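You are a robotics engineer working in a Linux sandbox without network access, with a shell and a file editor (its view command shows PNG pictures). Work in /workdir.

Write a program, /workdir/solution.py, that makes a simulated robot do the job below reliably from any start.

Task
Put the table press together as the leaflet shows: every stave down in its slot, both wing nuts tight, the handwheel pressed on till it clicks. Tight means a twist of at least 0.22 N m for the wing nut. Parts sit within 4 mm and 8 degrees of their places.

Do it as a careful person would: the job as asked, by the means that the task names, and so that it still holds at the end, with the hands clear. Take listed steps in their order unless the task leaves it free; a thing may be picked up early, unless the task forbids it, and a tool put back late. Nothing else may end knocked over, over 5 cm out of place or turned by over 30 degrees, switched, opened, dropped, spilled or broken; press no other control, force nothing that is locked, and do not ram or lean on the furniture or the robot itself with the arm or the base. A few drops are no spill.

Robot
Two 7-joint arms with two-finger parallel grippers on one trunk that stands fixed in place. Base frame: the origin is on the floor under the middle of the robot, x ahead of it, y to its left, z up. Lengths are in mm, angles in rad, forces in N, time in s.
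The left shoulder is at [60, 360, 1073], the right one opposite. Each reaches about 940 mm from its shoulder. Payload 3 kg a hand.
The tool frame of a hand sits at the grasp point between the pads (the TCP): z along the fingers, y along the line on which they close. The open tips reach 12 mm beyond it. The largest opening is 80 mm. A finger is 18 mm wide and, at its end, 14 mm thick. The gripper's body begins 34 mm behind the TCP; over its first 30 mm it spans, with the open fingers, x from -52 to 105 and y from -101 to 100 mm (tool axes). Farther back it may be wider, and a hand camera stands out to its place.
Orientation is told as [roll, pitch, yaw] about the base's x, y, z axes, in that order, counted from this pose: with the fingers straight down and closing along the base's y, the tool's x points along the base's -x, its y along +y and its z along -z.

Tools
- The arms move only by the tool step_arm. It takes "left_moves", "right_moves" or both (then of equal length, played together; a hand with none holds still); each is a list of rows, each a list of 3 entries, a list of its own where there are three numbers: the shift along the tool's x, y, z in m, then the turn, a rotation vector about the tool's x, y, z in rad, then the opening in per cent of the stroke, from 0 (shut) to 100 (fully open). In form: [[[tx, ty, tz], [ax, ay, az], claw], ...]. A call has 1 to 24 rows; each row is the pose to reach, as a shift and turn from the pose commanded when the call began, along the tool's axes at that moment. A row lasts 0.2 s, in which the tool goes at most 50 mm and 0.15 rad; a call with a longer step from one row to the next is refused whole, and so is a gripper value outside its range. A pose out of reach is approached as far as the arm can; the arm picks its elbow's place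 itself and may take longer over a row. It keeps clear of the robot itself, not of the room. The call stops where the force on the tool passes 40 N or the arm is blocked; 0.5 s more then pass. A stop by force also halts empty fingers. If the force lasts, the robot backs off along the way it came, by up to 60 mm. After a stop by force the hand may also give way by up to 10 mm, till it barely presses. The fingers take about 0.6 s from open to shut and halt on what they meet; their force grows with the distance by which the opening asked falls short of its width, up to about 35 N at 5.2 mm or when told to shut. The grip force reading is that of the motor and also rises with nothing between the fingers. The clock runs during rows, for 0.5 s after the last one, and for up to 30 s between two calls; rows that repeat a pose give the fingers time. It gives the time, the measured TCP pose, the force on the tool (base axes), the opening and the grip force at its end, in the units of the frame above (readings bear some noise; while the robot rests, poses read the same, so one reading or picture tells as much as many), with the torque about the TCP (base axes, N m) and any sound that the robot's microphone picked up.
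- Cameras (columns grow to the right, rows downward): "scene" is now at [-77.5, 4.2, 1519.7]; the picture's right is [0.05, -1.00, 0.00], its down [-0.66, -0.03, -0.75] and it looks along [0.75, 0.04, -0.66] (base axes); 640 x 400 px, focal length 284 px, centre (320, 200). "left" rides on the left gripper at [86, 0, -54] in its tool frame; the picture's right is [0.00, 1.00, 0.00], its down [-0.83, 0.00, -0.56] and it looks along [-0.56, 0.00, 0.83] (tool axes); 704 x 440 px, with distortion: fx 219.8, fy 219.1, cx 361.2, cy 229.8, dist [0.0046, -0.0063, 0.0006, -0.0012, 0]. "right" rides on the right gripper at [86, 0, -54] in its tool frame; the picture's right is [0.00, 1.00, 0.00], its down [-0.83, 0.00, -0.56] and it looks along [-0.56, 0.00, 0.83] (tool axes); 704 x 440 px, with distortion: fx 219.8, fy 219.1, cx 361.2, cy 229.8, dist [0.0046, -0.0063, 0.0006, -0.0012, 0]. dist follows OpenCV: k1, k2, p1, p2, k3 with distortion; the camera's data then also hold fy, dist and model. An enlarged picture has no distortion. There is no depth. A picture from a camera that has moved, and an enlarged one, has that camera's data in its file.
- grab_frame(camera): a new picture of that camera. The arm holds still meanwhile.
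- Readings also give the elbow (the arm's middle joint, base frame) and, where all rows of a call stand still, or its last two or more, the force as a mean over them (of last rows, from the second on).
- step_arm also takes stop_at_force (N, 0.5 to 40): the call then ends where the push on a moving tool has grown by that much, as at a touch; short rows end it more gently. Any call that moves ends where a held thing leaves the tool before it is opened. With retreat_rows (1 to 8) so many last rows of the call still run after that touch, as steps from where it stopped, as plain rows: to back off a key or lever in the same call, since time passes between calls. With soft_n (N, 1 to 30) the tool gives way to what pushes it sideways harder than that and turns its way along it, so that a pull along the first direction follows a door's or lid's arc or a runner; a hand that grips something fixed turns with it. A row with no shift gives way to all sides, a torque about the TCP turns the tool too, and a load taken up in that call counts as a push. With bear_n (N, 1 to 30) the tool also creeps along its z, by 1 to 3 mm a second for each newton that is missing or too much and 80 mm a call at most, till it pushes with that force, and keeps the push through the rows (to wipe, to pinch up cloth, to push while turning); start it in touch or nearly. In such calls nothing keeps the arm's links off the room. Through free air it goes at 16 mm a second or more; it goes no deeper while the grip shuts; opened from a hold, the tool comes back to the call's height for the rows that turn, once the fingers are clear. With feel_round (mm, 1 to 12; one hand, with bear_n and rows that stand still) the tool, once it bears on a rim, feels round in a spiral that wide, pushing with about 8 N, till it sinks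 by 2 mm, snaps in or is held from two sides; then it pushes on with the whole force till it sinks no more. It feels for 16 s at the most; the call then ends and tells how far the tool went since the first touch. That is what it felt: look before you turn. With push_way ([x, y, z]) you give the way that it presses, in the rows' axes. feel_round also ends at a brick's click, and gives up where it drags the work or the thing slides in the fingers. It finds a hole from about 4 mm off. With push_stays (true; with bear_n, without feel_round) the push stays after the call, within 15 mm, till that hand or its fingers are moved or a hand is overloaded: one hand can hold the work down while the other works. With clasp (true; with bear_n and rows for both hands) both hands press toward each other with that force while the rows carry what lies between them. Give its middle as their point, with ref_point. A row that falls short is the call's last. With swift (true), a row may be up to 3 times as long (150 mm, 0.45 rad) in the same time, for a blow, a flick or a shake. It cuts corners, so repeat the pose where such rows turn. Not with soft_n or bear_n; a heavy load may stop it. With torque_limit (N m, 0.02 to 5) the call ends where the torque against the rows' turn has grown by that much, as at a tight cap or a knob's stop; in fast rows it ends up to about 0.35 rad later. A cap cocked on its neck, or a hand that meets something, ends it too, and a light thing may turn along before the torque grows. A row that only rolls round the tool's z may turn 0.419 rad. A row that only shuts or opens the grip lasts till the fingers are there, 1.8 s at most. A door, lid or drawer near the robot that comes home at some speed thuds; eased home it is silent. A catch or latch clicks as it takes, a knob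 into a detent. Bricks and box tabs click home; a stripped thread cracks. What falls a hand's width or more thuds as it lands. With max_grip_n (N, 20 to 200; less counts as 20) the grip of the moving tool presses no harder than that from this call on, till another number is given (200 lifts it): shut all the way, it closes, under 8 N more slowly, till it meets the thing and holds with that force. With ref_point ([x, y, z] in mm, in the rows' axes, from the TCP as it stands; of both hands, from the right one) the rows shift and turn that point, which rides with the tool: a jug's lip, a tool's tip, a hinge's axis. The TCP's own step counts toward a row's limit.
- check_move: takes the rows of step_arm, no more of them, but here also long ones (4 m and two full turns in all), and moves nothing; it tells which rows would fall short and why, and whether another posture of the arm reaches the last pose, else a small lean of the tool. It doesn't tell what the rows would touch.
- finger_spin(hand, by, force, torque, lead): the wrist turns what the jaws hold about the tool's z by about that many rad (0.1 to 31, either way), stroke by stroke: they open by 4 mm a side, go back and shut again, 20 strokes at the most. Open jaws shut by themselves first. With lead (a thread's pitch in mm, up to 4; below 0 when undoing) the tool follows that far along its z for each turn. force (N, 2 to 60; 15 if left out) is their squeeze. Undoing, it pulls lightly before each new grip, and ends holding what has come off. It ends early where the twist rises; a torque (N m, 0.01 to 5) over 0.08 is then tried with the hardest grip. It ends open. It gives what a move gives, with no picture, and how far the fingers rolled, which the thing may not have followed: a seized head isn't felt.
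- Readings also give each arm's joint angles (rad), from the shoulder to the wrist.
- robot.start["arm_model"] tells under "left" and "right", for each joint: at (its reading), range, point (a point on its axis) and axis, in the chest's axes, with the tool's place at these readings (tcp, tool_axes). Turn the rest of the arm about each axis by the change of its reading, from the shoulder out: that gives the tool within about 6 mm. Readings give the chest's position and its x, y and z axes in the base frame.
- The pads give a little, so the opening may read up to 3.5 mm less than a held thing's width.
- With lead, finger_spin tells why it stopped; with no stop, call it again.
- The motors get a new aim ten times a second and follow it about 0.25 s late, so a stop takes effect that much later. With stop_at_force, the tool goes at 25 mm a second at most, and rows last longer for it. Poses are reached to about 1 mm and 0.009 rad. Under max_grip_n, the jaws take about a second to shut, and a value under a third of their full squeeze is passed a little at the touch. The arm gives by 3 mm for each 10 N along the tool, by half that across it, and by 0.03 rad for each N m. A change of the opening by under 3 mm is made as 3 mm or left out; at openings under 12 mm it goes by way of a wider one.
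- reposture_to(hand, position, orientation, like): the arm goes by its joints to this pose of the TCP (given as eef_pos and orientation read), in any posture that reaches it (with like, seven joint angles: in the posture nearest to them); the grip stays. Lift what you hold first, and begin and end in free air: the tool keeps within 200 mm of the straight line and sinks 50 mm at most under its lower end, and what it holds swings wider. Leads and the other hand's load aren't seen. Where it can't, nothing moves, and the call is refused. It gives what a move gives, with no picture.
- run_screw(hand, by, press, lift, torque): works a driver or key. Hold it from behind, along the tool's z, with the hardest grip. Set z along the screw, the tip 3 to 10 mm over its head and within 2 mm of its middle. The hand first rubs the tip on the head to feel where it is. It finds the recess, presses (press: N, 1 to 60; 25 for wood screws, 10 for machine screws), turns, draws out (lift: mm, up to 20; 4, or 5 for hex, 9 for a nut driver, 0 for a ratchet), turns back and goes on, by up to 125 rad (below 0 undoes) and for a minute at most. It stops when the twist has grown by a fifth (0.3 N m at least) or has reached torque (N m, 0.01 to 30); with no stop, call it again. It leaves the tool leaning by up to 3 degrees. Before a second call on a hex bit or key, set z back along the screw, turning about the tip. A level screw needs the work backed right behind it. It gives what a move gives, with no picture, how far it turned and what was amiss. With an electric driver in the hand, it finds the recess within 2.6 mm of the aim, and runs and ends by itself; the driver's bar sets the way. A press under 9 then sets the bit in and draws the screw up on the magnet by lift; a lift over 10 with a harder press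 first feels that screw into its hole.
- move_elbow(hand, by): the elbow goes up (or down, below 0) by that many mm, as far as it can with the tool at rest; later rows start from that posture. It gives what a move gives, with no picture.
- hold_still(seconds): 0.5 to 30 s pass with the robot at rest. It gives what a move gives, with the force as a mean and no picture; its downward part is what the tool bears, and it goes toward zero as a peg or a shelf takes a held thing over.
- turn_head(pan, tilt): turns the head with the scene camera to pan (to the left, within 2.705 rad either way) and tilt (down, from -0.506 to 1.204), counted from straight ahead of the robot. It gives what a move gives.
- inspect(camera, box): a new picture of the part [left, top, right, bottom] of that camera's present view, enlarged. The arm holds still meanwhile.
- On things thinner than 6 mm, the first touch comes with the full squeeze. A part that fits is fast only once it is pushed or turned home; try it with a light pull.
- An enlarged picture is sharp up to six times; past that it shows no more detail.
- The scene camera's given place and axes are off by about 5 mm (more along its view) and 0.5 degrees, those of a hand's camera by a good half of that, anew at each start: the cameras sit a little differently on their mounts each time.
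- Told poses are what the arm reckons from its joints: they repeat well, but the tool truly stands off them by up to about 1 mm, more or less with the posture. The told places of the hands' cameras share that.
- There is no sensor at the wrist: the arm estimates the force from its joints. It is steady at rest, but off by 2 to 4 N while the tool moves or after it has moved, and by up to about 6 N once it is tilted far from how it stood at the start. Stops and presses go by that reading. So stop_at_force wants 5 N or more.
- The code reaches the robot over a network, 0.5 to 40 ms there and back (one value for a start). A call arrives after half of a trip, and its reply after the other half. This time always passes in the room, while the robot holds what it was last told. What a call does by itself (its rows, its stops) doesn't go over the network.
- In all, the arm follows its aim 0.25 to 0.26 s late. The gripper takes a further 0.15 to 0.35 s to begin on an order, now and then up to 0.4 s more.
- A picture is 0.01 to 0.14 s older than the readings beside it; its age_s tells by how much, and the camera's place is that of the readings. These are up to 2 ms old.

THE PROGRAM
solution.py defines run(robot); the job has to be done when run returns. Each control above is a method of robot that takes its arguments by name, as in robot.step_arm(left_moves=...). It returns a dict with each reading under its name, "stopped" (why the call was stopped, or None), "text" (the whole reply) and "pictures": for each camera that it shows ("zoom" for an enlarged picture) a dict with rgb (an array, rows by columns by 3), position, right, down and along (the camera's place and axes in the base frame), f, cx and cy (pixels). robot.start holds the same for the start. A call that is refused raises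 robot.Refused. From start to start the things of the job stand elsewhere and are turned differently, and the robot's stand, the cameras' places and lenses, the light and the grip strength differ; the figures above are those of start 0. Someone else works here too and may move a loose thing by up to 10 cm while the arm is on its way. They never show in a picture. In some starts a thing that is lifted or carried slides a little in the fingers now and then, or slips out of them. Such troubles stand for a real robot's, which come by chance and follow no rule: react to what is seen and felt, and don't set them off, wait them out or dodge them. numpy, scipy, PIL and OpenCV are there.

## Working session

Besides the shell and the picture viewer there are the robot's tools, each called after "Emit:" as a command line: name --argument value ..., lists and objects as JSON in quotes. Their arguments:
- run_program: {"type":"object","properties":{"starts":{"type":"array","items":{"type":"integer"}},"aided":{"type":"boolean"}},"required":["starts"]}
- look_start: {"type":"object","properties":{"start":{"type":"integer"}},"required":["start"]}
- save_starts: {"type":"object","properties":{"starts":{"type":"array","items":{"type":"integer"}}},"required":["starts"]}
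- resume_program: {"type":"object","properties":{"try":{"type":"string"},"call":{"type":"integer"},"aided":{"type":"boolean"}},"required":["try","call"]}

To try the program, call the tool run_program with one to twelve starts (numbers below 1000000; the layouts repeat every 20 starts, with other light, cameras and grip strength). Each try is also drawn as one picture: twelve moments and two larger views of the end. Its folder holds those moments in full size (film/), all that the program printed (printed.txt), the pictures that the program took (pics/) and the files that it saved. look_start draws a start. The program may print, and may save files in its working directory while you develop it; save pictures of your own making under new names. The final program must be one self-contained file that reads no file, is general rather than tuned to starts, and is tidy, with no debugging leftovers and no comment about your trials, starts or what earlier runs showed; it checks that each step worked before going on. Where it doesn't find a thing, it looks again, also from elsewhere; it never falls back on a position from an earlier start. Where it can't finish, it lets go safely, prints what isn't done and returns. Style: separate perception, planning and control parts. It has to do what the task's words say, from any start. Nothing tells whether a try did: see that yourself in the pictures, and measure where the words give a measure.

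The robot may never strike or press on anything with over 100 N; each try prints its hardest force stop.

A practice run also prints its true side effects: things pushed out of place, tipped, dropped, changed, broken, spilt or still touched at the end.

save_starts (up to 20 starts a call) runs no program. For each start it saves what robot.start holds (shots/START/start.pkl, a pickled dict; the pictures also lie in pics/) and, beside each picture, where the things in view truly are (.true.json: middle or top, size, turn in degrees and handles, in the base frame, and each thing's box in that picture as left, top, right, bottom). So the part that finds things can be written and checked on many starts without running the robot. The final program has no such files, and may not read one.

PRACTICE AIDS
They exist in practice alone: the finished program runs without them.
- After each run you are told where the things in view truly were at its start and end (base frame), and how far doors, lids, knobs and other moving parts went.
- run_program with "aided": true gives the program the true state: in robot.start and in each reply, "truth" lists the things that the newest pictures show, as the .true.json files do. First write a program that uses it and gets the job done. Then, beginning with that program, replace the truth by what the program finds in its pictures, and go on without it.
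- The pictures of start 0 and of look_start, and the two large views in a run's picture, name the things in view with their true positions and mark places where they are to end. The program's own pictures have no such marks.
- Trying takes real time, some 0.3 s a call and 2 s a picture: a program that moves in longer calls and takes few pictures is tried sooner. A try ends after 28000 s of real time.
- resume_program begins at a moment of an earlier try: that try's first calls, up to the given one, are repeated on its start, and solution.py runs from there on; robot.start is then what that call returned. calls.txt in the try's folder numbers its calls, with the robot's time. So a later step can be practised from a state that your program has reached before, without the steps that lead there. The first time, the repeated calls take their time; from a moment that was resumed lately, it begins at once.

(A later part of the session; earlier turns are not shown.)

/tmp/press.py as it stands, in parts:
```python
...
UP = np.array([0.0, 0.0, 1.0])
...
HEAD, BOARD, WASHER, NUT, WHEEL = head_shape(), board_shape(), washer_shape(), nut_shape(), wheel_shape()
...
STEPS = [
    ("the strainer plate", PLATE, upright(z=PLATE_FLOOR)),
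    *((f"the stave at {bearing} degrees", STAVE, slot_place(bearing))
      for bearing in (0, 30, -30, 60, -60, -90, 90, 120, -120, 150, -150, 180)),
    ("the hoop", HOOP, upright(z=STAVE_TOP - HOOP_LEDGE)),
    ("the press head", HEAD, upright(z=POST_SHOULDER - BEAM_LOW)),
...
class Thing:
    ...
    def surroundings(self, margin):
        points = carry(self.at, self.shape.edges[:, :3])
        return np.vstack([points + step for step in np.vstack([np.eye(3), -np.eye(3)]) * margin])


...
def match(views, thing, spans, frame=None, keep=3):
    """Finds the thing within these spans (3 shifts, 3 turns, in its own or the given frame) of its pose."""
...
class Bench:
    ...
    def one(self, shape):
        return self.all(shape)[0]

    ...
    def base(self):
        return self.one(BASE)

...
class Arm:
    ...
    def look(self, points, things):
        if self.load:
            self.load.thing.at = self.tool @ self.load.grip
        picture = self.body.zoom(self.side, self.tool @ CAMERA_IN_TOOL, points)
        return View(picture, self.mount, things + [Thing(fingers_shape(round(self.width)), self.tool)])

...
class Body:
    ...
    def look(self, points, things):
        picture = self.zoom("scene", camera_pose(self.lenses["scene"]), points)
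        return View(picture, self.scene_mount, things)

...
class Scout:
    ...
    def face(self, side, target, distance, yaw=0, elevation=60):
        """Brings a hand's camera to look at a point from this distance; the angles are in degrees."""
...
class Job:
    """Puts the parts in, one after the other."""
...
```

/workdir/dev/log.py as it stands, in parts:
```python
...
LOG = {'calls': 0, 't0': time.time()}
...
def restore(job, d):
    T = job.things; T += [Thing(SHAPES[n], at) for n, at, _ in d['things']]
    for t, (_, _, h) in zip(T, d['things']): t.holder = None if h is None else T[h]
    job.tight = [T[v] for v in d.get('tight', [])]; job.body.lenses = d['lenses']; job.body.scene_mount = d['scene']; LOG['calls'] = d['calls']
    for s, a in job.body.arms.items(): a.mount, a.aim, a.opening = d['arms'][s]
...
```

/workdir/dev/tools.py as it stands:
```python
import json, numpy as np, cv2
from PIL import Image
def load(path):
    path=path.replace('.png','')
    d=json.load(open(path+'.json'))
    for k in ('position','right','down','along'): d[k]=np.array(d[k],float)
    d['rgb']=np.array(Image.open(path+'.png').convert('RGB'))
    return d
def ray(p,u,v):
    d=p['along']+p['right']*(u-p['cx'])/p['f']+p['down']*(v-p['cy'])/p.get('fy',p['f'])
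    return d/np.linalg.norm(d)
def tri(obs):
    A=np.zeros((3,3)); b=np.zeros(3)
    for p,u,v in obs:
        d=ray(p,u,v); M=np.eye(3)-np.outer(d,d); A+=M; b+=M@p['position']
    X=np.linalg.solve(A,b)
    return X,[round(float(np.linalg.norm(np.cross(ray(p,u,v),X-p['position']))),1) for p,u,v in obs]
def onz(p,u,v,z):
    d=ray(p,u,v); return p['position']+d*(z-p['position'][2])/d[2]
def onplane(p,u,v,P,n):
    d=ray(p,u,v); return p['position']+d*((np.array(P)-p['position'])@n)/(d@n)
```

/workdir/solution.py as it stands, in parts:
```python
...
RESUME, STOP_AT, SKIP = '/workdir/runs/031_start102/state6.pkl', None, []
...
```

```bash
cd /workdir; cat dev/log.py; cat dev/build.py; cat dev/ed.py; cat /tmp/w1.py; sed -n 318,334p src/c_planning.py; ls runs | tail -20; df -h /workdir | tail -1
```

```text
# development only: logging and state snapshots around the job
import time, pickle, os, sys
np.set_printoptions(precision=1, suppress=True, linewidth=200)
LOG = {'calls': 0, 't0': time.time()}
def show(at): return f"{at[:3,3]}r{np.degrees(Rotation.from_matrix(at[:3,:3]).as_euler('xyz'))}"
def say(*a): print(f"[{LOG['calls']}]", *a, flush=True)
_call, _reaches, _match, _find, _plan_next, _step, _cal = Body.call, Arm.reaches, match, find, plan_next, Job.advance, calibrate
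def call(self, name, **k):
    r = _call(self, name, **k); LOG['calls'] += 1; LOG['clock'] = r.get('clock', LOG.get('clock')); LOG['truth'] = r.get('truth')
    extra = r.get('heard') or ''
    if name == 'step_arm' and (r['stopped'] and 'changed by as' not in r['stopped'] or extra):
        s = 'left' if 'left_moves' in k else 'right'
        say('STOP', (r['stopped'] or '')[:70], extra, 'F', np.array(r[s + '_wrist_force']), 'p', np.array(r[s + '_eef_pos']), 'w', r[s + '_gripper_width'])
    return r
def reaches(self, poses):
    ok = _reaches(self, poses); LOG['calls'] += 1
    if not ok and LOG.get('short') != show(poses[-1]):
        LOG['short'] = show(poses[-1]); say('falls short', self.side, show(self.aim), show(poses[-1]), self.reading('joint angles').round(2).tolist(), str(LOG['check'].get(self.side + ' hand would fall short'))[:260])
    return ok
_ask = Body.ask
def ask(self, name, **k):
    r = _ask(self, name, **k)
    if name == 'check_move': LOG['check'] = r
    if name == 'reposture_to': s = k['hand']; say('  reposture', s, np.round(self.reply[s + '_joint angles'], 1), '->', np.round(r[s + '_joint angles'], 1), r['stopped'] or '')
    return r
Body.ask = ask
def match(view, thing, spans, frame=None, keep=3):
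    m = _match(view, thing, spans, frame, keep)
    if not LOG.get('quiet'): say(f'  see {thing.shape.name} d{show(inverse(thing.at) @ m.at)} s={m.support:.2f} n={m.count}')
    return m
_held = match_held; HELD = []
def match_held(view, thing, tool):
    LOG['quiet'] = 1; m = _held(view, thing, tool); LOG['quiet'] = 0
    HELD.append(dict(call=LOG['calls'], name=thing.shape.name, at=thing.at, tool=tool, cam=view.at, found=m.at, support=m.support, truth=LOG.get('truth'),
                     screens=[(t.shape.name, t.at) for t in view.screens_of(thing)][:-1], width=view.screens[-1].shape.solids[0, 1] * 2 - 14))
    pickle.dump(HELD, open('held.pkl', 'wb'))
    say(f'  held {thing.shape.name} d{show(inverse(thing.at) @ m.at)} s={m.support:.2f} n={m.count}', true_of(thing.shape, m.at)); return m
def true_of(shape, at):
    c = carry(at, np.array([0, 0, (shape.balls[:, 2].max() + shape.balls[:, 2].min()) / 2]))
    T = [t for t in LOG.get('truth') or [] if t['name'] == shape.name]
    if not T: return ''
    t = min(T, key=lambda t: np.linalg.norm(t['centre'] - c))
    return f"TRUE-est {t['centre'] - c} " + str({k: v for k, v in t.items() if k not in ('name', 'centre', 'box', 'size', 'boxes')})[:90]
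def find(thing, looks):
    LOG['quiet'] = 1; ms = _find(thing, looks); LOG['quiet'] = 0; m = ms[0]
    say(f'  find {thing.shape.name} {show(m.at)} s={m.support:.2f} n={m.count}'); return ms
_fallen = find_fallen
def find_fallen(thing, views, area, likely):
    pickle.dump(dict(name=thing.shape.name, area=area, likely=likely, truth=LOG.get('truth'), screens=[(t.shape.name, t.at) for t in views[-1].screens_of(thing)],
                     views=[(v.picture, v.at, v.screens[-1].at if v.screens[-1].shape.name == 'fingers' else None) for v in views]), open(f"fallen{LOG['calls']}.pkl", 'wb'))
    t0 = time.time(); LOG['quiet'] = 1; m = _fallen(thing, views, area, likely); LOG['quiet'] = 0
    say(f'  fallen {thing.shape.name} {show(m.at)} s={m.support:.2f} n={m.count} views={len(views)} {time.time()-t0:.0f}s', true_of(thing.shape, m.at)); return m
_view = View.__init__
def view_init(self, picture, *a): _view(self, picture, *a); self.picture = picture
View.__init__ = view_init
def calibrate(*a):
    LOG['quiet'] = 1; r = _cal(*a); LOG['quiet'] = 0; say('calib', show(r[0]), show(r[1])); return r
def plan_next(things, parts, goals):
    t0 = time.time(); t = _plan_next(things, parts, goals)
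    say('plan', t and f"{t.side} {t.thing.shape.name} at {t.start[:2,3]} h{t.grip.tool[2,3]:.0f} tilt {np.degrees(math.acos(-t.grip.tool[2,2])):.0f} lean {t.goal.lean/DEG:.0f} cost {t.cost:.0f}" + ('' if t.goals is goals else f' {"DRAG" if t.dragged else "RELAY"} w{t.grip.width} {show(t.goal.at)}'), f'{time.time()-t0:.0f}s')
    return t
def traced(cls, name, after):
    old = getattr(cls, name)
    def new(self, *a, **k):
        r = old(self, *a, **k); say(' ', name, after(self, r, *a)); return r
    setattr(cls, name, new)
_open = Arm.set_opening
def set_opening(self, o, **k):
    _open(self, o, **k)
    if o == 0: say('  shut w=', self.width, 'F', self.reading('wrist_force'))
Arm.set_opening = set_opening
traced(Arm, 'sink', lambda s, r, *a: f'{r} ' + (f"{(s.tool @ s.load.grip - LOG['goal'].at)[:3,3]}" if s.load and 'goal' in LOG else ''))
traced(Arm, 'wiggle', lambda s, r, *a: a)
traced(Arm, 'twist_about', lambda s, r, *a: f'{r:.2f} w={s.width}')
_insert = Arm.insert
def insert(self, goal, p): LOG['goal'] = goal; return _insert(self, goal, p)
_init = Setback.__init__
def setback(self, *a):
    _init(self, *a); say('SETBACK', *a)
    LOG['setbacks'] = LOG.get('setbacks', 0) + 1
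    if LOG['setbacks'] > MAX_SETBACKS or time.time() - LOG['t0'] > MAX_REAL: raise SystemExit
MAX_SETBACKS = 7
SHAPES = {s.name: s for s in (BASE, STAVE, RACK, PLATE, HOOP, HEAD, BOARD, WASHER, NUT, WHEEL, LEAFLET)}
def snapshot(job):
    T = job.things; ix = lambda t: None if t is None else T.index(t)
    return dict(things=[(t.shape.name, t.at, ix(t.holder)) for t in T], tight=[ix(v) for v in job.tight], lenses=job.body.lenses,
                scene=job.body.scene_mount, arms={s: (a.mount, a.aim, a.opening) for s, a in job.body.arms.items()}, calls=LOG['calls'])
def restore(job, d):
    T = job.things; T += [Thing(SHAPES[n], at) for n, at, _ in d['things']]
    for t, (_, _, h) in zip(T, d['things']): t.holder = None if h is None else T[h]
    job.tight = [T[v] for v in d.get('tight', [])]; job.body.lenses = d['lenses']; job.body.scene_mount = d['scene']; LOG['calls'] = d['calls']
    for s, a in job.body.arms.items(): a.mount, a.aim, a.opening = d['arms'][s]
_open_steps = Job.open_steps
Job.open_steps = lambda self: [s for s in _open_steps(self) if [t[0] for t in STEPS].index(s[0]) not in SKIP]
MAX_REAL = 3000
def step(self):
    name = self.open_steps()[0][0]
    if STOP_AT and STOP_AT in name or time.time() - LOG['t0'] > MAX_REAL: say('TIME/STOP'); raise SystemExit
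    k = [s[0] for s in STEPS].index(name)
    if k > LOG.get('k', -1): LOG['k'] = k; pickle.dump(snapshot(self), open(f'state{k}.pkl', 'wb'))
    say(f"=== {k} {name} clock={LOG.get('clock')} real={time.time()-LOG['t0']:.0f}")
    return _step(self)
Body.call, Arm.reaches, Arm.insert, Job.advance, Setback.__init__ = call, reaches, insert, step, setback
def run(robot):
    job = Job(robot)
    if RESUME: restore(job, pickle.load(open(RESUME, 'rb'))); job.scout.survey = lambda: None
    try: job.run()
    except SystemExit: pass
    say(f"end clock={LOG.get('clock')} real={time.time()-LOG['t0']:.0f}")
    print('.' * int(os.environ.get('PAD', 3000)))
"""python3 dev/build.py [-|dev [RUN K] [stop=NAME] [extra.py]]: writes solution.py; also /tmp/press.py (library only)."""
import sys,glob,pickle
lib=''.join(open(f).read() for f in sorted(glob.glob('/workdir/src/[a-z]_*.py')))
open('/tmp/press.py','w').write(lib)
a=sys.argv[1:]
if a[:1]==['-']: sys.exit()
if a[:1]==['dev']:
    skip=[int(k) for x in a if x.startswith('skip=') for r in x[5:].split(',') for k in range(int(r.split('-')[0]),int(r.split('-')[-1])+1)]
    stop=[x[5:] for x in a if x.startswith('stop=')]; extra=[x for x in a if x.endswith('.py')]; a=[x for x in a if '=' not in x and x not in extra]
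    path=None
    if len(a)>1:
        path=sorted(glob.glob(f'/workdir/runs/{a[1]}*'))[0]+f'/state{a[2]}.pkl'; print(path,'call',pickle.load(open(path,'rb'))['calls'])
    lib+=f'\n\nRESUME, STOP_AT, SKIP = {path!r}, {stop[0] if stop else None!r}, {skip!r}\n'+open('/workdir/dev/log.py').read()+''.join(open(x).read() for x in extra)
open('/workdir/solution.py','w').write(lib)
def sub(f,a,b,n=1):
    f='/workdir/src/'+{'a':'a_geometry.py','b':'b_perception.py','c':'c_planning.py','d':'d_control.py','e':'e_job.py'}[f] if len(f)==1 else f
    s=open(f).read(); assert a in s,(f,a); assert n==0 or s.count(a)==1,(f,a,s.count(a)); open(f,'w').write(s.replace(a,b))
def block(f,start,end,new):
    """replaces from the text start up to (not including) the text end"""
    f='/workdir/src/'+{'a':'a_geometry.py','b':'b_perception.py','c':'c_planning.py','d':'d_control.py','e':'e_job.py'}[f] if len(f)==1 else f
    s=open(f).read(); assert s.count(start)==1,(start,s.count(start)); i=s.index(start); j=s.index(end,i+1) if end else len(s); open(f,'w').write(s[:i]+new+s[j:])
import sys,re; sys.path.insert(0,'/workdir/dev')
from viz import *
def bend(side,tool):
    w=wrist_of(side,tool)[0]-SHOULDERS[side]; d=np.linalg.norm(w)
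    pitch=math.asin(-w[2]/d)+math.acos(min((392.7**2+d*d-326.6**2)/(2*392.7*d),1))+12.1*DEG
    z=(turn('z',-math.atan2(w[1],w[0]))@tool[:3,2])@turn('y',pitch)
    return d,math.degrees(math.acos(z[0])),math.degrees(math.atan2(abs(z[1]),-z[2]))
rows=[]
for d in sorted(glob.glob('/workdir/runs/02[7-9]*')+glob.glob('/workdir/runs/03[01]*')):
    try: T=state(d.split('/')[-1],0)[1]
    except Exception: continue
    rack=[t for t in T if t.shape is RACK][0]; L=open(d+'/printed.txt').read().split('\n')
    for i,l in enumerate(L):
        m=re.search(r'plan (left|right) stave at \[ *([-\d.]+) +([-\d.]+) *\] h(\d+) tilt (\d+) lean 0 cost \d+ \d',l)
        if m and int(m[5])>=45:
            tool=tool_pose((float(m[2]),float(m[3]),TABLE+8+int(m[4])),yaw_of(rack.at),-int(m[5])*DEG)
            if tool[0,2]<0: tool=tool_pose(tool[:3,3],yaw_of(rack.at),int(m[5])*DEG)
            nxt=[]
            for x in L[i+1:i+30]:
                if '===' in x or 'plan ' in x: break
                if 'SETBACK' in x or 'falls short' in x or 'reposture' in x: nxt.append(x.split('] ')[1].strip()[:16].replace('SETBACK the','!'))
            rows.append((bend(m[1],tool),d[-11:],m[1][0],m[2],m[3],m[5],nxt[:4]))
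for b,*r in sorted(rows,key=lambda r:-r[0][2])[:48]: print('d%.0f bend%.0f az%.0f'%b,*r)
print(len(rows))
for side,y in (('left',162),('left',-162),('left',38),('right',-162)):
    print(side,y,'d%.0f bend%.0f az%.0f'%bend(side,tool_pose((790,y,TABLE+112),0,60*DEG) if tool_pose((0,0,0),0,60*DEG)[0,2]>0 else tool_pose((790,y,TABLE+112),0,-60*DEG)))
            best = option, cost
    return best


def best_goal(room, side, grip, goals, ceiling=math.inf):
    """The goal that an arm reaches best with a part in this grip, and its cost."""
    def cost_of(goal):
        tool = goal.at @ grip.tool
        if tool[2, 2] > -0.4 or goal.lean and (abs(grip.tool[1, 1]) < 0.9 or grip.tool[2, 3] < 75):
            return math.inf
        cost = goal.cost + room.cost(side, column(tool, goal.drop), grip.opening)
        return cost + nudge_pose(room, side, tool, goal)[2] if goal.lean and cost < math.inf else cost

    return cheapest(goals, cost_of, lambda goal: goal.cost + 1.5, ceiling)


@dataclass
029_start18
029_start19
030_start16
030_start17
030_start2
030_start3
030_start6
030_start8
031_start101
031_start102
031_start103
031_start104
031_start105
031_start106
031_start107
031_start108
031_start109
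031_start110
032_start102
033_start102
/dev/vda        252G  8.1G   74G  10% /
```

```bash
cd /workdir; ls runs/031_start105 runs/031_start105/film; grep -n "=== 19" runs/031_start105/printed.txt | head; awk '/=== 19/{f=1} f' runs/031_start105/printed.txt | cut -c1-220 | head -80
```

```text
runs/031_start105:
calls.txt
film
film.png
held.pkl
pics
printed.txt
solution.py
state0.pkl
state1.pkl
state10.pkl
state11.pkl
state12.pkl
state13.pkl
state14.pkl
state15.pkl
state16.pkl
state17.pkl
state18.pkl
state19.pkl
state2.pkl
state3.pkl
state4.pkl
state5.pkl
state6.pkl
state7.pkl
state8.pkl
state9.pkl

runs/031_start105/film:
00_0s.png
01_64s.png
02_110s.png
03_155s.png
04_215s.png
05_307s.png
06_489s.png
07_688s.png
08_896s.png
09_1047s.png
10_1226s.png
11_1419s.png
343:[844] === 19 the handwheel clock=1331.5 real=2090
[844] === 19 the handwheel clock=1331.5 real=2090
[844] plan right handwheel at [ 864.7 -210.3] h28 tilt 25 lean 0 cost 14 0s
[847]   see handwheel d[-0.4 -0.2 -0. ]r[-0.  0.  0.] s=0.93 n=132
[849]   see handwheel d[-0.1  0.2  0.2]r[-0.  -0.   0.1] s=0.92 n=127
[851]   shut w= 25.2 F [ 1.  -1.4  3. ]
[856]   held handwheel d[ 0.6 -0.7  0.5]r[ -0.3   0.2 -15. ] s=0.80 n=98 
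[859]   held handwheel d[-0.2  0.   0. ]r[-0.1  0.1 -0.5] s=0.79 n=98 
[862]   held handwheel d[-0.2 -0.  -0.1]r[-0.2  0.1 -0.3] s=0.85 n=99 
[862]   see base d[ 0. -0. -0.]r[ 0.  0. -0.] s=0.04 n=10
[865]   sink True [ 1.2  0.  12. ]
[869]   sink True [ 1.3  0.1 11. ]
[873]   sink True [-2.7  1.3 14.3]
[877]   sink True [ 1.1 -0.1 11.1]
[881]   sink True [-1.4  0.3 14.3]
[887]   held handwheel d[0.9 0.2 0.3]r[ 0.6 -2.1 -0.3] s=0.84 n=96 
[890]   held handwheel d[-0.2 -0.1 -0.2]r[ 0.1 -0.1  0. ] s=0.82 n=97 
[890]   see base d[ 0.1 -0.  -0. ]r[ 0.  0. -0.] s=0.10 n=11
[893]   sink True [ 1.2 -0.3 10.6]
[897]   sink True [ 0.2  2.2 14.4]
[901]   sink True [-1.6 -1.4 14.4]
[905]   sink True [1.9 0.1 8.9]
[906]   sink True [2.3 0.3 8.9]
[907] STOP stopped in row 16 (right hand): the force on the tool changed by as mu snap F [-0.2 -2.9  1.2] p [ 841.2    0.6 1031.6] w 25.0
[907]   sink True [2.3 0.4 7.3]
[914] end clock=1418.7 real=2174
............................................................................................................................................................................................................................
```

```bash
cd /workdir; awk '/=== 18/{f=1} f' runs/031_start106/printed.txt | cut -c1-240 | head -90
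```

```text
[777] === 18 the right wing nut clock=1169.0 real=2017
[777] plan right wing nut at [ 731.  -495.4] h14 tilt 0 lean 0 cost 8 0s
[779]   reposture right [-0.5 -0.6  0.2  2.5  0.1  1.2 -0.4] -> [-0.2  0.   0.1  2.  -0.   1.2 -0.1] 
[783]   see board d[ 0.3  0.2 -0.5]r[-0.  -0.1 -0.2] s=0.92 n=189
[785]   see board d[-0.   0.5 -0.2]r[-0.  -0.1  0.1] s=0.88 n=177
[787]   shut w= 17.0 F [-0.4 -0.9  1.7]
[791] STOP stopped in row 5 (right hand): the held thing left the tool; the comma thud F [-0.3 -1.   0. ] p [ 731.5 -491.4  993. ] w 0.0
[791] SETBACK the wing nut slipped out of the fingers
[799]   see rack d[-1.7 -1.3 -0.2]r[ 0.1 -0.1  0. ] s=0.92 n=189
[799]   see board d[-1.4 -1.6 -0.2]r[-0. -0.  0.] s=0.77 n=96
[799]   see handwheel d[ 0.5  0.2 -0.1]r[-0.   0.1 -0.1] s=0.82 n=136
[799]   reposture right [-0.4 -0.6  0.1  2.5  0.   1.2 -0.3] -> [-0.2  0.   0.1  2.  -0.   1.2 -0.1] 
[812]   fallen wing nut [ 681.9 -487.9  759.7]r[ 89.4 -22.9  72.8] s=0.62 n=341 views=4 64s 
[812]   reposture right [-0.4 -0.6  0.1  2.5  0.1  1.2 -0.4] -> [-0.2  0.   0.   2.  -0.   1.2 -0.1] 
[825]   fallen wing nut [ 682.3 -486.7  760. ]r[ 89.8 -16.7  69.9] s=0.80 n=362 views=4 16s 
[825] === 18 the right wing nut clock=1250.2 real=2144
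[825] plan right wing nut at [ 682.3 -486.7] h15 tilt 72 lean 0 cost 38 RELAY w46 [ 611.7 -171.1  743. ]r[24.   0.  89.8] 3s
[825]   reposture right [-0.5 -0.6  0.2  2.5  0.1  1.2 -0.4] -> [-0.2  0.   0.1  2.   0.   1.2 -0.1] 
[830]   see wing nut d[ 1.   0.1 -0.6]r[-0.3 -1.  -0. ] s=0.89 n=101
[832]   see wing nut d[-0.  -0.1  0.1]r[0. 0. 0.] s=0.87 n=101
[834]   shut w= 2.9 F [-1.1 -0.3  0.1]
[835] SETBACK the fingers missed the wing nut
[843]   see rack d[-1.6 -1.4 -0.2]r[ 0.  -0.1  0. ] s=0.92 n=189
[843]   see board d[-1.7 -1.3 -0.2]r[ 0.  -0.  -0.2] s=0.72 n=96
[843]   reposture right [-0.5 -0.6  0.2  2.5  0.1  1.2 -0.4] -> [-0.2  0.   0.1  2.   0.   1.2 -0.1] 
[856]   fallen wing nut [ 652.3 -506.1  759.7]r[ 88.5 -58.8  72.4] s=0.59 n=318 views=4 66s 
[856]   reposture right [-0.4 -0.6  0.1  2.5  0.   1.2 -0.3] -> [-0.2  0.   0.   2.  -0.   1.2 -0.1] 
[869]   fallen wing nut [ 653.3 -504.5  759.8]r[ 90.6 -58.6  67.1] s=0.70 n=315 views=4 15s 
[869]   see handwheel d[ 0.4  0.3 -0.1]r[-0.   0.1 -0. ] s=0.83 n=136
[869] === 18 the right wing nut clock=1348.5 real=2281
[869] plan None 4s
[869] SETBACK no arm can bring the wing nut to its place
[872]   see rack d[-1.6 -1.4 -0.2]r[ 0.1 -0.1  0. ] s=0.92 n=189
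[872]   see board d[-1.6 -1.4 -0.2]r[ 0.  -0.  -0.3] s=0.77 n=90
[872]   reposture right [-0.5 -0.6  0.2  2.5  0.1  1.2 -0.4] -> [-0.2  0.   0.   2.   0.   1.2 -0.1] 
[885]   fallen wing nut [ 653.1 -505.   759.6]r[ 90.4 -59.   68.5] s=0.60 n=314 views=4 58s 
[885]   reposture right [-0.4 -0.6  0.1  2.5  0.   1.2 -0.3] -> [-0.2  0.   0.   2.   0.   1.2 -0.1] 
[898]   fallen wing nut [ 653.2 -504.5  760. ]r[ 89.8 -58.9  67.5] s=0.74 n=320 views=4 17s 
[898]   see handwheel d[ 0.5  0.2 -0.1]r[-0.   0.1 -0. ] s=0.84 n=136
[898] === 18 the right wing nut clock=1421.9 real=2398
[898] plan None 4s
[898] SETBACK no arm can bring the wing nut to its place
[901]   see rack d[-1.6 -1.4 -0.2]r[ 0.  -0.1  0. ] s=0.92 n=189
[901]   see board d[-1.6 -1.4 -0.2]r[ 0.  -0.  -0.2] s=0.76 n=90
[901]   reposture right [-0.5 -0.6  0.2  2.5  0.1  1.2 -0.4] -> [-0.2  0.   0.   2.  -0.   1.2 -0.1] 
[914]   fallen wing nut [ 653.  -504.9  760.2]r[ 90.3 -58.9  67.8] s=0.60 n=322 views=4 49s 
[914]   reposture right [-0.4 -0.6  0.1  2.5  0.   1.2 -0.3] -> [-0.2  0.   0.   2.  -0.   1.2 -0.1] 
[927]   fallen wing nut [ 652.9 -504.8  760.1]r[ 89.9 -58.8  67.5] s=0.74 n=319 views=4 15s 
[927]   see handwheel d[ 0.5  0.2 -0.1]r[-0.   0.1 -0. ] s=0.84 n=136
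[927] === 18 the right wing nut clock=1497.3 real=2502
[927] plan None 3s
[927] SETBACK no arm can bring the wing nut to its place
[927] end clock=1497.3 real=2505
................................................................................................................................................................................................................................................
```

```bash
cd /workdir; cat dev/pics.py; ls runs/031_start105/pics | tail -8; ls runs/031_start106/pics | tail -32 | tr '\n' ' '
```

```text
"""python3 dev/pics.py COLS SCALE RUN:CALL ... -> /tmp/a.png (hand pictures turned upright)"""
import sys; sys.path.insert(0,'/workdir/dev')
from viz import *
ims=[]
for a in sys.argv[3:]:
    run,cs=a.split(':')
    for c in cs.split(','):
        p=picat(run,int(c)); im=p['rgb'] if p['position'][0]<0 else p['rgb'][::-1,::-1]
        im=im.copy(); cv2.putText(im,f'{run}:{c}',(4,20),0,0.6,(255,255,0),2); ims.append(im)
sheet(ims,cols=int(sys.argv[1]),s=float(sys.argv[2]))
915_zoom.json
915_zoom.png
918_zoom.json
918_zoom.png
944_zoom.json
944_zoom.png
947_zoom.json
947_zoom.png
939_zoom.json 939_zoom.png 944_zoom.json 944_zoom.png 947_zoom.json 947_zoom.png 950_zoom.json 950_zoom.png 953_zoom.json 953_zoom.png 954_zoom.json 954_zoom.png 955_zoom.json 955_zoom.png 956_zoom.json 956_zoom.png 960_zoom.json 960_zoom.png 963_zoom.json 963_zoom.png 966_zoom.json 966_zoom.png 969_zoom.json 969_zoom.png 974_zoom.json 974_zoom.png 977_zoom.json 977_zoom.png 980_zoom.json 980_zoom.png 983_zoom.json 983_zoom.png 
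```

View /workdir/runs/031_start105/film.png

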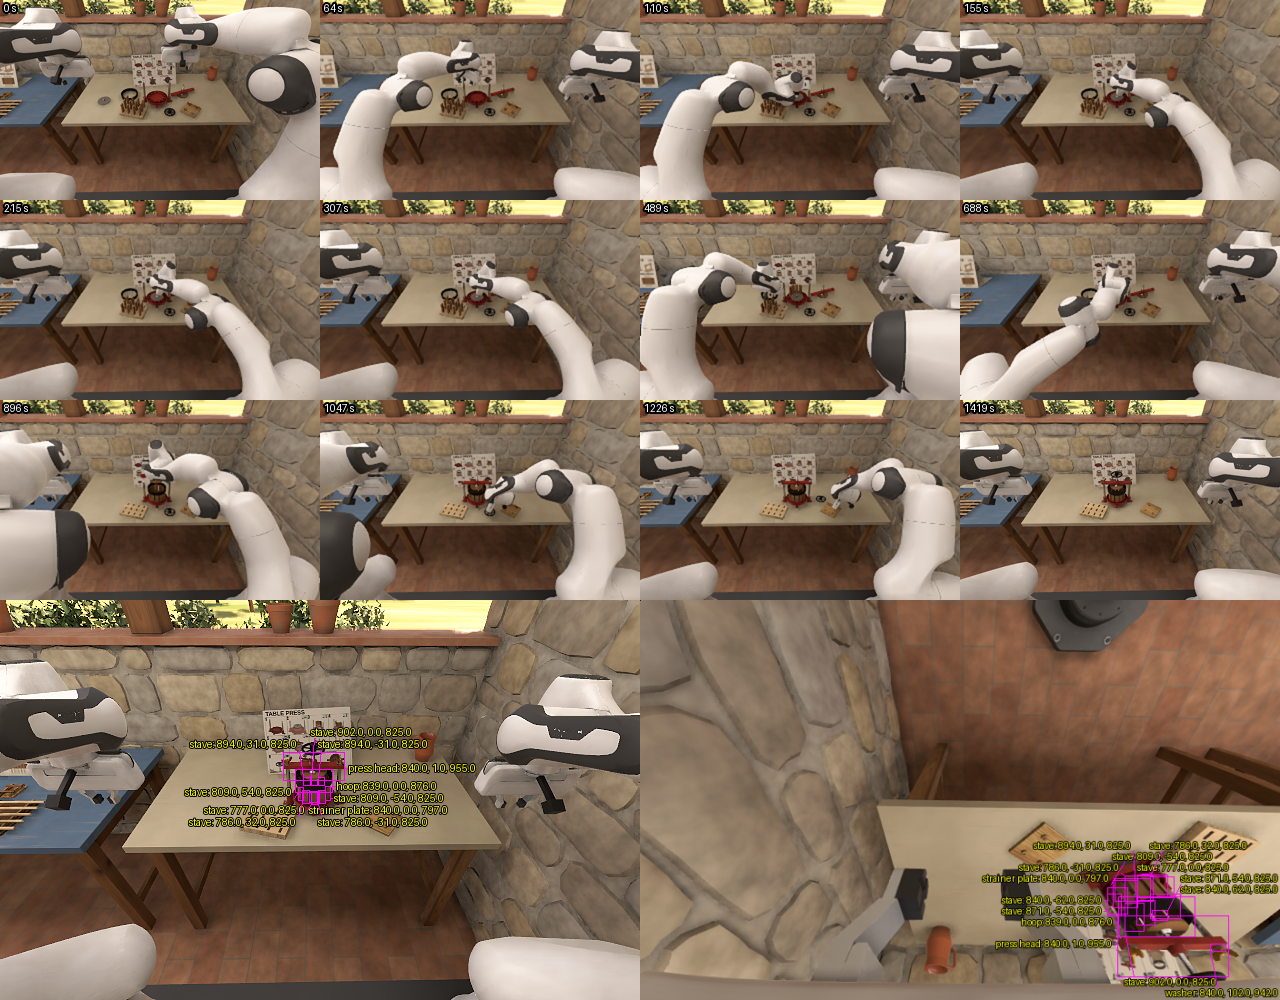

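```bash
cd /workdir; python3 dev/pics.py 3 0.6 031_start105:849,856,859,862,887,890; tail -30 runs/031_start105/calls.txt | cut -c1-200; cat dev/viz.py
```

```text
885 1381.5 s check_move
886 1382.3 s step_arm
887 1382.3 s inspect
888 1383.4 s step_arm
889 1384.3 s step_arm
890 1384.3 s inspect
891 1385.8 s step_arm
892 1386.7 s step_arm
893 1388.4 s step_arm
894 1389.3 s step_arm
895 1390.2 s step_arm
896 1391.1 s step_arm
897 1393.2 s step_arm
898 1394.0 s step_arm
899 1394.9 s step_arm
900 1395.8 s step_arm
901 1397.8 s step_arm
902 1398.5 s step_arm
903 1399.4 s step_arm
904 1400.3 s step_arm
905 1402.9 s step_arm
906 1405.8 s step_arm
907 1409.5 s step_arm
908 1410.4 s step_arm
909 1411.3 s step_arm
910 1412.2 s step_arm
911 1413.4 s step_arm
912 1414.1 s step_arm
913 1414.1 s check_move
914 1418.7 s step_arm
import sys; sys.path.insert(0,'/tmp'); sys.path.insert(0,'/workdir/dev')
from press import *
from tools import load
from PIL import Image
import time
np.set_printoptions(precision=2,suppress=True,linewidth=170)
def overlay(view,pairs,rot=True):
    im=np.clip(view.image,0,255).astype('u1').copy()
    for thing,at in pairs:
        p,w=view.edges_of(thing,at)
        if len(p)==0: continue
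        u=view.project(p); al=unit(view.project(p+w)-u)
        off,st=view.nearest_edges(u,al,3)
        for q,o,s in zip(u,off,st):
            cv2.circle(im,(int(q[0]*16),int(q[1]*16)),18,(0,255,0) if s>1 and abs(o)<1.2 else (0,128,255),-1,cv2.LINE_AA,4)
    return im[::-1,::-1] if rot else im
def sheet(ims,out='/tmp/a.png',cols=2,s=1):
    ims=[cv2.resize(i,None,fx=s,fy=s,interpolation=cv2.INTER_AREA) for i in ims]
    h=max(i.shape[0] for i in ims); w=max(i.shape[1] for i in ims)
    W=np.zeros((h*((len(ims)+cols-1)//cols),w*cols,3),'u1')
    for k,i in enumerate(ims): W[k//cols*h:k//cols*h+i.shape[0],k%cols*w:k%cols*w+i.shape[1]]=i
    Image.fromarray(W).save(out)
def show(at): return f"{at[:3,3]} r{np.degrees(Rotation.from_matrix(at[:3,:3]).as_euler('xyz'))}"
import pickle,glob
SHAPES={s.name:s for s in (BASE,STAVE,RACK,PLATE,HOOP,HEAD,BOARD,WASHER,NUT,WHEEL,LEAFLET)}
def state(run,k):
    d=pickle.load(open(f'/workdir/runs/{run}/state{k}.pkl','rb'))
    T=[Thing(SHAPES[n],at) for n,at,_ in d['things']]
    for t,(_,_,h) in zip(T,d['things']): t.holder=None if h is None else T[h]
    return d,T
def pic(run,k): return load(glob.glob(f'/workdir/runs/{run}*/pics/{k:03d}_*.png')[0])
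def crop(im,view,p,half=60,s=4):
    u=view.project(p).round().astype(int); im=np.pad(im,((half,half),(half,half),(0,0)))
    return cv2.resize(im[u[1]:u[1]+2*half,u[0]:u[0]+2*half][::-1,::-1],None,fx=s,fy=s,interpolation=cv2.INTER_CUBIC)
def picfile(run,call):
    """the picture of the first inspect at or after this call"""
    d=f'/workdir/runs/{run}'; calls=[int(l.split()[0]) for l in open(d+'/calls.txt') if 'inspect' in l]
    files=sorted(glob.glob(d+'/pics/*_zoom.png'),key=lambda f:int(f.split('/')[-1].split('_')[0])); calls=calls[-len(files):]
    return next(f for c,f in zip(calls,files) if c>=call)
def picat(run,call): return load(picfile(run,call))
```

View /tmp/a.png

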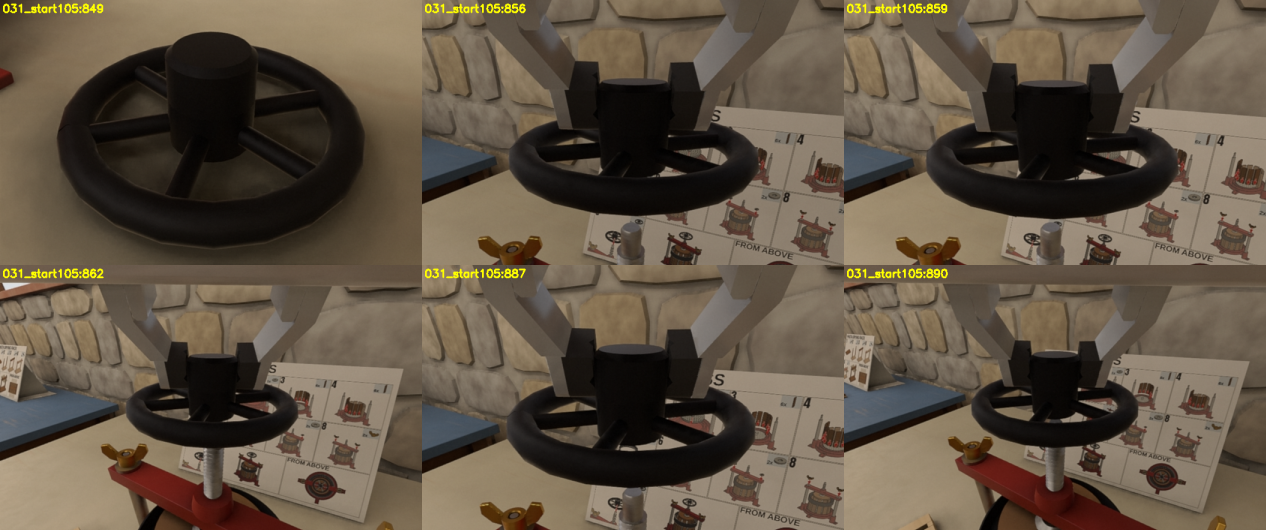

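```bash
cd /workdir; for d in runs/0[23]*; do if grep -q "=== 19" $d/printed.txt; then echo "$d $(awk '/=== 19/{f=1} f' $d/printed.txt | grep -E "plan|sink|snap|wiggle|SETB" | sed -E 's/\[[0-9]+\] +//; s/STOP.*snap.*p (\[.*\]).*/SNAP \1/; s/plan (.).* at \[.*\] h/\1 h/; s/lean.*//; s/sink True //' | tr '\n' ' ' | tr -s ' ' | cut -c1-230)"; fi; done
```

```text
runs/025_start0 plan right handwheel at [658.4 27.1] tilt 5 plan left handwheel at [657.7 -11.7] tilt 10 sink False [ 0.1 -0.4 1.9] SNAP [ 790.2 49.6 1025.4] [ 0.9 -0.6 -0.6] [ 1. -0.6 -0.5] [ 1. -0.6 -0.5] SETBACK the handwheel doesn't click SET
runs/027_start1 l h26 tilt 10 sink False [ 0.1 -0.3 0.2] sink False [ 0.2 -0.4 0.1] sink False [ 0.4 -0.5 -0.2] sink False [ 0.7 -0.6 -0.5] SETBACK the handwheel doesn't click [ -99.5 129.6 -258.7] l h26 tilt 10 sink False [ 0.3 -0.7 0.3] sink Fa
runs/027_start3 r h27 tilt 15 [0.6 0.2 3.5] sink False [1.1 0.8 1.9] sink False [1.4 0.9 1.8] sink False [1.5 1. 1.8] SETBACK the handwheel doesn't click [ -60. -249.5 -257.4] r h27 tilt 15 [0.3 0.2 3.2] sink False [1. 0.7 1.5] sink False [1.2 0.
runs/027_start6 r h26 tilt 5 sink False [0.9 0.5 2. ] sink False [1.3 0.7 1.8] sink False [1.8 0.8 1.8] sink False [2.1 0.9 1.9] SETBACK the handwheel doesn't click [-119.5 -190.1 -257.7] r h26 tilt 5 [0.7 0.9 1.7] sink False [0.9 1.1 1.4] sink F
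runs/027_start8 r h26 tilt 10 sink False [ 0.1 -0.1 3.4] sink False [0.9 0.3 0.9] sink False [1.2 0.5 0.8] sink False [1.5 0.7 0.8] SETBACK the handwheel doesn't click [-119.6 -110. -257.9] r h26 tilt 10 sink False [1. 0.2 1.7] sink False [1.5 0.
runs/028_start11 r h25 tilt 0 r h26 tilt 10 sink False [0.8 0.3 2.8] [1.1 0.4 2.9] {'stopped': "stopped in row 15 (right hand): the force on the tool changed by as much as was asked; the commanded pose now lies on the row's line, as far along as t
runs/028_start9 l h27 tilt 15 [ 0.2 -0.1 1.6] {'stopped': "stopped in row 11 (left hand): the force on the tool changed by as much as was asked; the commanded pose now lies on the row's line, as far along as the tool got", 'clock': 501.1, 'chest 
runs/029_start0 r h26 tilt 5 l h26 tilt 10 [ 1.3 -0.1 1.1] [ 1.7 -0.4 -1. ] SNAP [ 790.3 51. 1021.5] [ 1.7 0.2 -2.3] 
runs/029_start13 r h26 tilt 10 SETBACK the handwheel slipped out of the fingers r h26 tilt 10 r h26 tilt 10 [ 0.6 -0.8 3.5] SNAP [ 790.1 -49.9 1023.5] [ 1.5 -0.3 0.4] 
runs/029_start14 r h27 tilt 15 [0.2 1.5 1.9] [0.5 1.6 1.8] SNAP [ 790.1 0.9 1022.1] [ 0.3 2. -2.2] 
runs/029_start15 l h26 tilt 5 [0.6 0.3 0.6] SNAP [ 788.1 100.1 1021.6] [ 0.3 0.1 -0.8] 
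runs/029_start18 r h26 tilt 5 [0.6 0.1 1.6] [1.1 0.2 0.1] SNAP [ 790.6 -99.8 1021.3] [ 0.9 0.3 -2.6] 
runs/029_start19 r h26 tilt 5 [-1.1 0.7 12.6] [ 2.3 -0.2 14.6] [-1.4 0.8 2. ] [-1.1 0.8 1.9] SNAP [ 790.3 -99.2 1022. ] [-0.7 1.2 0.3] 
runs/030_start16 r h26 tilt 5 SETBACK the handwheel slipped out of the fingers SETBACK the handwheel is lost SETBACK the handwheel is lost SETBACK the handwheel is lost SETBACK the handwheel is lost 
runs/030_start17 l h26 tilt 10 SETBACK the handwheel slipped out of the fingers SETBACK the handwheel is lost SETBACK the handwheel is lost SETBACK the handwheel is lost SETBACK the handwheel is lost 
runs/030_start2 l h26 tilt 10 [ 0.3 -0.2 0.9] [ 0.5 -0.4 0.8] SNAP [ 790.1 49.9 1021.6] [ 1. -0.7 -1.8] 
runs/030_start3 r h27 tilt 15 SETBACK the handwheel slipped out of the fingers SETBACK the left hand can't get a view SETBACK the left hand can't get a view SETBACK the handwheel is lost SETBACK the left hand can't get a view SETBACK the left han
runs/030_start6 r h26 tilt 5 [ 0.4 -0.2 1.8] [ 0.9 -0.2 1.3] SNAP [ 791. -100.5 1021. ] [ 1.9 -0.3 -1.2] 
runs/031_start101 l h26 tilt 10 [0.8 0.5 0.5] [ 1.1 -0.1 -1.2] SNAP [ 789.9 50.8 1020.9] [ 1.7 0.3 -3.6] 
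runs/031_start103 r h27 tilt 15 [ 0.1 0.2 13.7] [ 2.3 -1.1 1.3] [ 2.7 -1. 1. ] SNAP [ 790.6 -0.6 1021.9] [ 3.1 -0.7 -2.9] 
runs/031_start104 l h26 tilt 5 [ 0.2 -0. 0.8] [ 0. -0.1 0.3] SNAP [ 790.4 101.1 1022.2] [ 0.6 0.1 -2.4] 
runs/031_start105 r h28 tilt 25 [ 1.2 0. 12. ] [ 1.3 0.1 11. ] [-2.7 1.3 14.3] [ 1.1 -0.1 11.1] [-1.4 0.3 14.3] [ 1.2 -0.3 10.6] [ 0.2 2.2 14.4] [-1.6 -1.4 14.4] [1.9 0.1 8.9] [2.3 0.3 8.9] SNAP [ 841.2 0.6 1031.6] [2.3 0.4 7.3] 
runs/031_start107 r h25 tilt 0 l h26 tilt 10 [-0.1 -0.2 1.1] [ 0.2 -0.4 1. ] SNAP [ 790.1 50.4 1021.5] [ 0.6 -0.4 -2. ] 
runs/031_start108 r h26 tilt 10 [ 1. -0.3 2.7] [ 1.5 -0.1 2.2] SNAP [ 789.3 -49.7 1021.4] [ 1.9 -0.4 -1.5] 
runs/031_start110 l h25 tilt 0 l h26 tilt 10 [0.9 0. 5.7] SNAP [ 791.5 49.7 1022.7] [ 1.6 -0. -0.2] 
```

```bash
cd /workdir; cat > dev/lookwheel.py <<'EOF'
def run(robot):
    job = Job(robot); restore(job, pickle.load(open(RESUME, 'rb')))
    for a in job.body.arms.values(): a.aim = a.tool
    wheel = job.bench.one(WHEEL); seat = job.bench.base.at @ STEPS[-1][2]; wheel.at = seat
    for el in (20, 45):
        arm = job.scout.face('right', seat[:3, 3] + 10 * UP, 220, 0, el)
        view = arm.look(wheel.surroundings(30), job.things)
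        m = match([view], wheel, (3, 3, 12, 0.1, 0.1, 0.55))
        print([t for t in LOG['truth'] if t['name'] in ('handwheel', 'wing nut', 'press head')])
EOF
python3 dev/build.py dev 031_start105 19 dev/lookwheel.py
```

```text
/workdir/runs/031_start105/state19.pkl call 844
```

Emit:
resume_program --try "031_start105" --call 914 --aided true

```text
start 105: the program ran to its end; ended at 1425 s after 6 calls; force stops 0; side effects: none; picture: runs/034_start105/film.png
truly, at the start (base frame, mm): strainer plate middle [846.0, 456.0, 754.0], turned 51.0 degrees; hoop middle [923.0, 247.0, 755.0], turned -99.0 degrees; press head middle [930.0, -233.0, 797.0], turned -68.0 degrees; stave middle [692.0, 259.0, 798.0], turned -106.0 degrees; stave middle [679.0, 214.0, 798.0], turned -106.0 degrees; stave middle [667.0, 170.0, 798.0], turned -106.0 degrees; stave middle [654.0, 126.0, 798.0], turned -106.0 degrees; stave middle [736.0, 246.0, 798.0], turned -106.0 degrees; stave middle [724.0, 202.0, 798.0], turned -106.0 degrees; stave middle [711.0, 158.0, 798.0], turned -106.0 degrees; stave middle [699.0, 113.0, 798.0], turned -106.0 degrees; stave middle [780.0, 234.0, 798.0], turned -106.0 degrees; stave middle [768.0, 189.0, 798.0], turned -106.0 degrees; stave middle [755.0, 145.0, 798.0], turned -106.0 degrees; stave middle [743.0, 101.0, 798.0], turned -106.0 degrees; washer middle [717.0, -226.0, 762.0], turned -127.0 degrees
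truly, at the end (base frame, mm): strainer plate middle [840.0, 0.0, 797.0], turned 21.0 degrees; hoop middle [839.0, 0.0, 876.0], turned -99.0 degrees; press head middle [840.0, 1.0, 955.0], turned -90.0 degrees; stave middle [777.0, 0.0, 825.0], turned 180.0 degrees; stave middle [840.0, 62.0, 825.0], turned -90.0 degrees; stave middle [840.0, -62.0, 825.0], turned -90.0 degrees; stave middle [871.0, 54.0, 825.0], turned -120.0 degrees; stave middle [786.0, -31.0, 825.0], turned -150.0 degrees; stave middle [809.0, -54.0, 825.0], turned -120.0 degrees; stave middle [809.0, 54.0, 825.0], turned -60.0 degrees; stave middle [894.0, -31.0, 825.0], turned -30.0 degrees; stave middle [786.0, 32.0, 825.0], turned -30.0 degrees; stave middle [871.0, -54.0, 825.0], turned -60.0 degrees; stave middle [894.0, 31.0, 825.0], turned -150.0 degrees; stave middle [902.0, 0.0, 825.0], turned 0.0 degrees; washer middle [840.0, 102.0, 942.0], turned 180.0 degrees
[847]   see handwheel d[ 1.7 -0.4  1.1]r[ 0.1  0.2 11. ] s=0.79 n=128
[{'name': 'press head', 'centre': [840.0, 1.0, 955.0], 'size': [236.0, 104.0, 114.0], 'yaw': -90.0, 'tilt': 0, 'foot_top_z': [898.0, 1012.0]}]
[850]   see handwheel d[ 2.  -0.9 -0.3]r[ 0.2 -0.4 12.9] s=0.89 n=132
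[{'name': 'press head', 'centre': [840.0, 1.0, 955.0], 'size': [236.0, 104.0, 114.0], 'yaw': -90.0, 'tilt': 0, 'foot_top_z': [898.0, 1012.0]}]
```

```bash
cd /workdir; python3 dev/pics.py 3 0.6 031_start106:830,832,860,863,866,869; grep -n "out of reach" -r runs/03[23]*/printed.txt | head -3 | cut -c1-600; cat dev/drop.py
```

```text
runs/033_start102/printed.txt:6:[190]     step_arm 10 {'stopped': None, 'left hand out of reach, approached as far as the arm can': 'row 3 (row 3: joint 6 at its end (1 is at the shoulder); short by 5.0 mm and 0.035 rad)'} | aim [646.6 194.7 918.8]r[136.4  -5.7  76.5] | TEXT clock: 347.0 / left_eef_pos: [622.8, 221.7, 910.6] / left_orientation: [0.763, 0.387, -2.044] / left_wrist_force: [1.5, -1.0, -1.1] / left_torque: [0.22, 0.08, 0.05] / left_gripper_width: 20.5 / left_grip_force: 0.0 / left_joint angles: [0.974, 0.49, -0.754, 2.512, -0.159, 
runs/033_start102/printed.txt:9:[192]     step_arm 13 {'stopped': None, 'left hand out of reach, approached as far as the arm can': 'row 1 (row 1: joint 6 at its end (1 is at the shoulder); short by 5.0 mm and 0.052 rad)'} | aim [622.8 221.7 910.6]r[136.3 -22.2  62.9] | TEXT clock: 348.5 / left_eef_pos: [622.9, 224.1, 909.4] / left_orientation: [0.754, 0.416, -2.063] / left_wrist_force: [0.8, -0.2, 0.2] / left_torque: [0.14, 0.11, 0.02] / left_gripper_width: 20.5 / left_grip_force: 0.1 / left_joint angles: [0.836, 0.445, -0.576, 2.517, 0.003, -
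runs/033_start102/printed.txt:12:[194]     step_arm 24 {'stopped': None, 'left hand out of reach, approached as far as the arm can': 'row 4 (row 4: joint 6 at its end (1 is at the shoulder); short by 4.0 mm and 0.017 rad)'} | aim [622.9 224.1 909.4]r[136.8 -23.8  61.8] | TEXT clock: 350.4 / left_eef_pos: [622.4, 225.7, 908.3] / left_orientation: [0.738, 0.437, -2.086] / left_wrist_force: [0.3, -0.4, -0.3] / left_torque: [0.13, -0.01, -0.05] / left_gripper_width: 20.5 / left_grip_force: 0.0 / left_joint angles: [0.845, 0.449, -0.588, 2.519, -0.00
# development only: lets parts fall on purpose, to try the recovery
import random
RNG = random.Random()
DROPS = {k: RNG.randint(4, 26) for k in RNG.sample(range(1, 13), 3) + [RNG.choice((15, 16)), RNG.choice((17, 18)), RNG.choice((0, 13, 14, 19, 15, 17))]}
MAX_SETBACKS = 40
_play = Arm.play
def play(self, poses, **options):
    k = LOG.get('k')
    if self.load and k in DROPS and not options and len(poses) > 2:
        DROPS[k] -= len(poses)
        if DROPS[k] <= 0:
            cut = max(len(poses) + DROPS.pop(k), 1)
            if cut > 2: _play(self, poses[:cut - 2])
            self.opening = self.load.opening
            say('DROP', self.load.thing.shape.name, (poses[cut - 1] @ self.load.grip)[:3, 3])
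            return _play(self, poses[max(cut - 2, 0):cut + 1] + [poses[min(cut, len(poses) - 1)]] * 2)
    return _play(self, poses, **options)
Arm.play = play
_persist = Job.persist
def persist(self, action, regroup):
    for attempt in range(5):
        try:
            if attempt: self.free_hands(); regroup()
            return action()
        except Setback as setback: trouble = setback
    name, shape = action.args[:2]
    say('GAVE UP', name, trouble); self.done[name] = None
    if shape not in SMALL: raise SystemExit
    for t in self.bench.loose():
        if t.shape is shape: t.holder, t.astray = self.bench.base, False; self.done[name] = t
    self.free_hands()
Job.persist = persist
```

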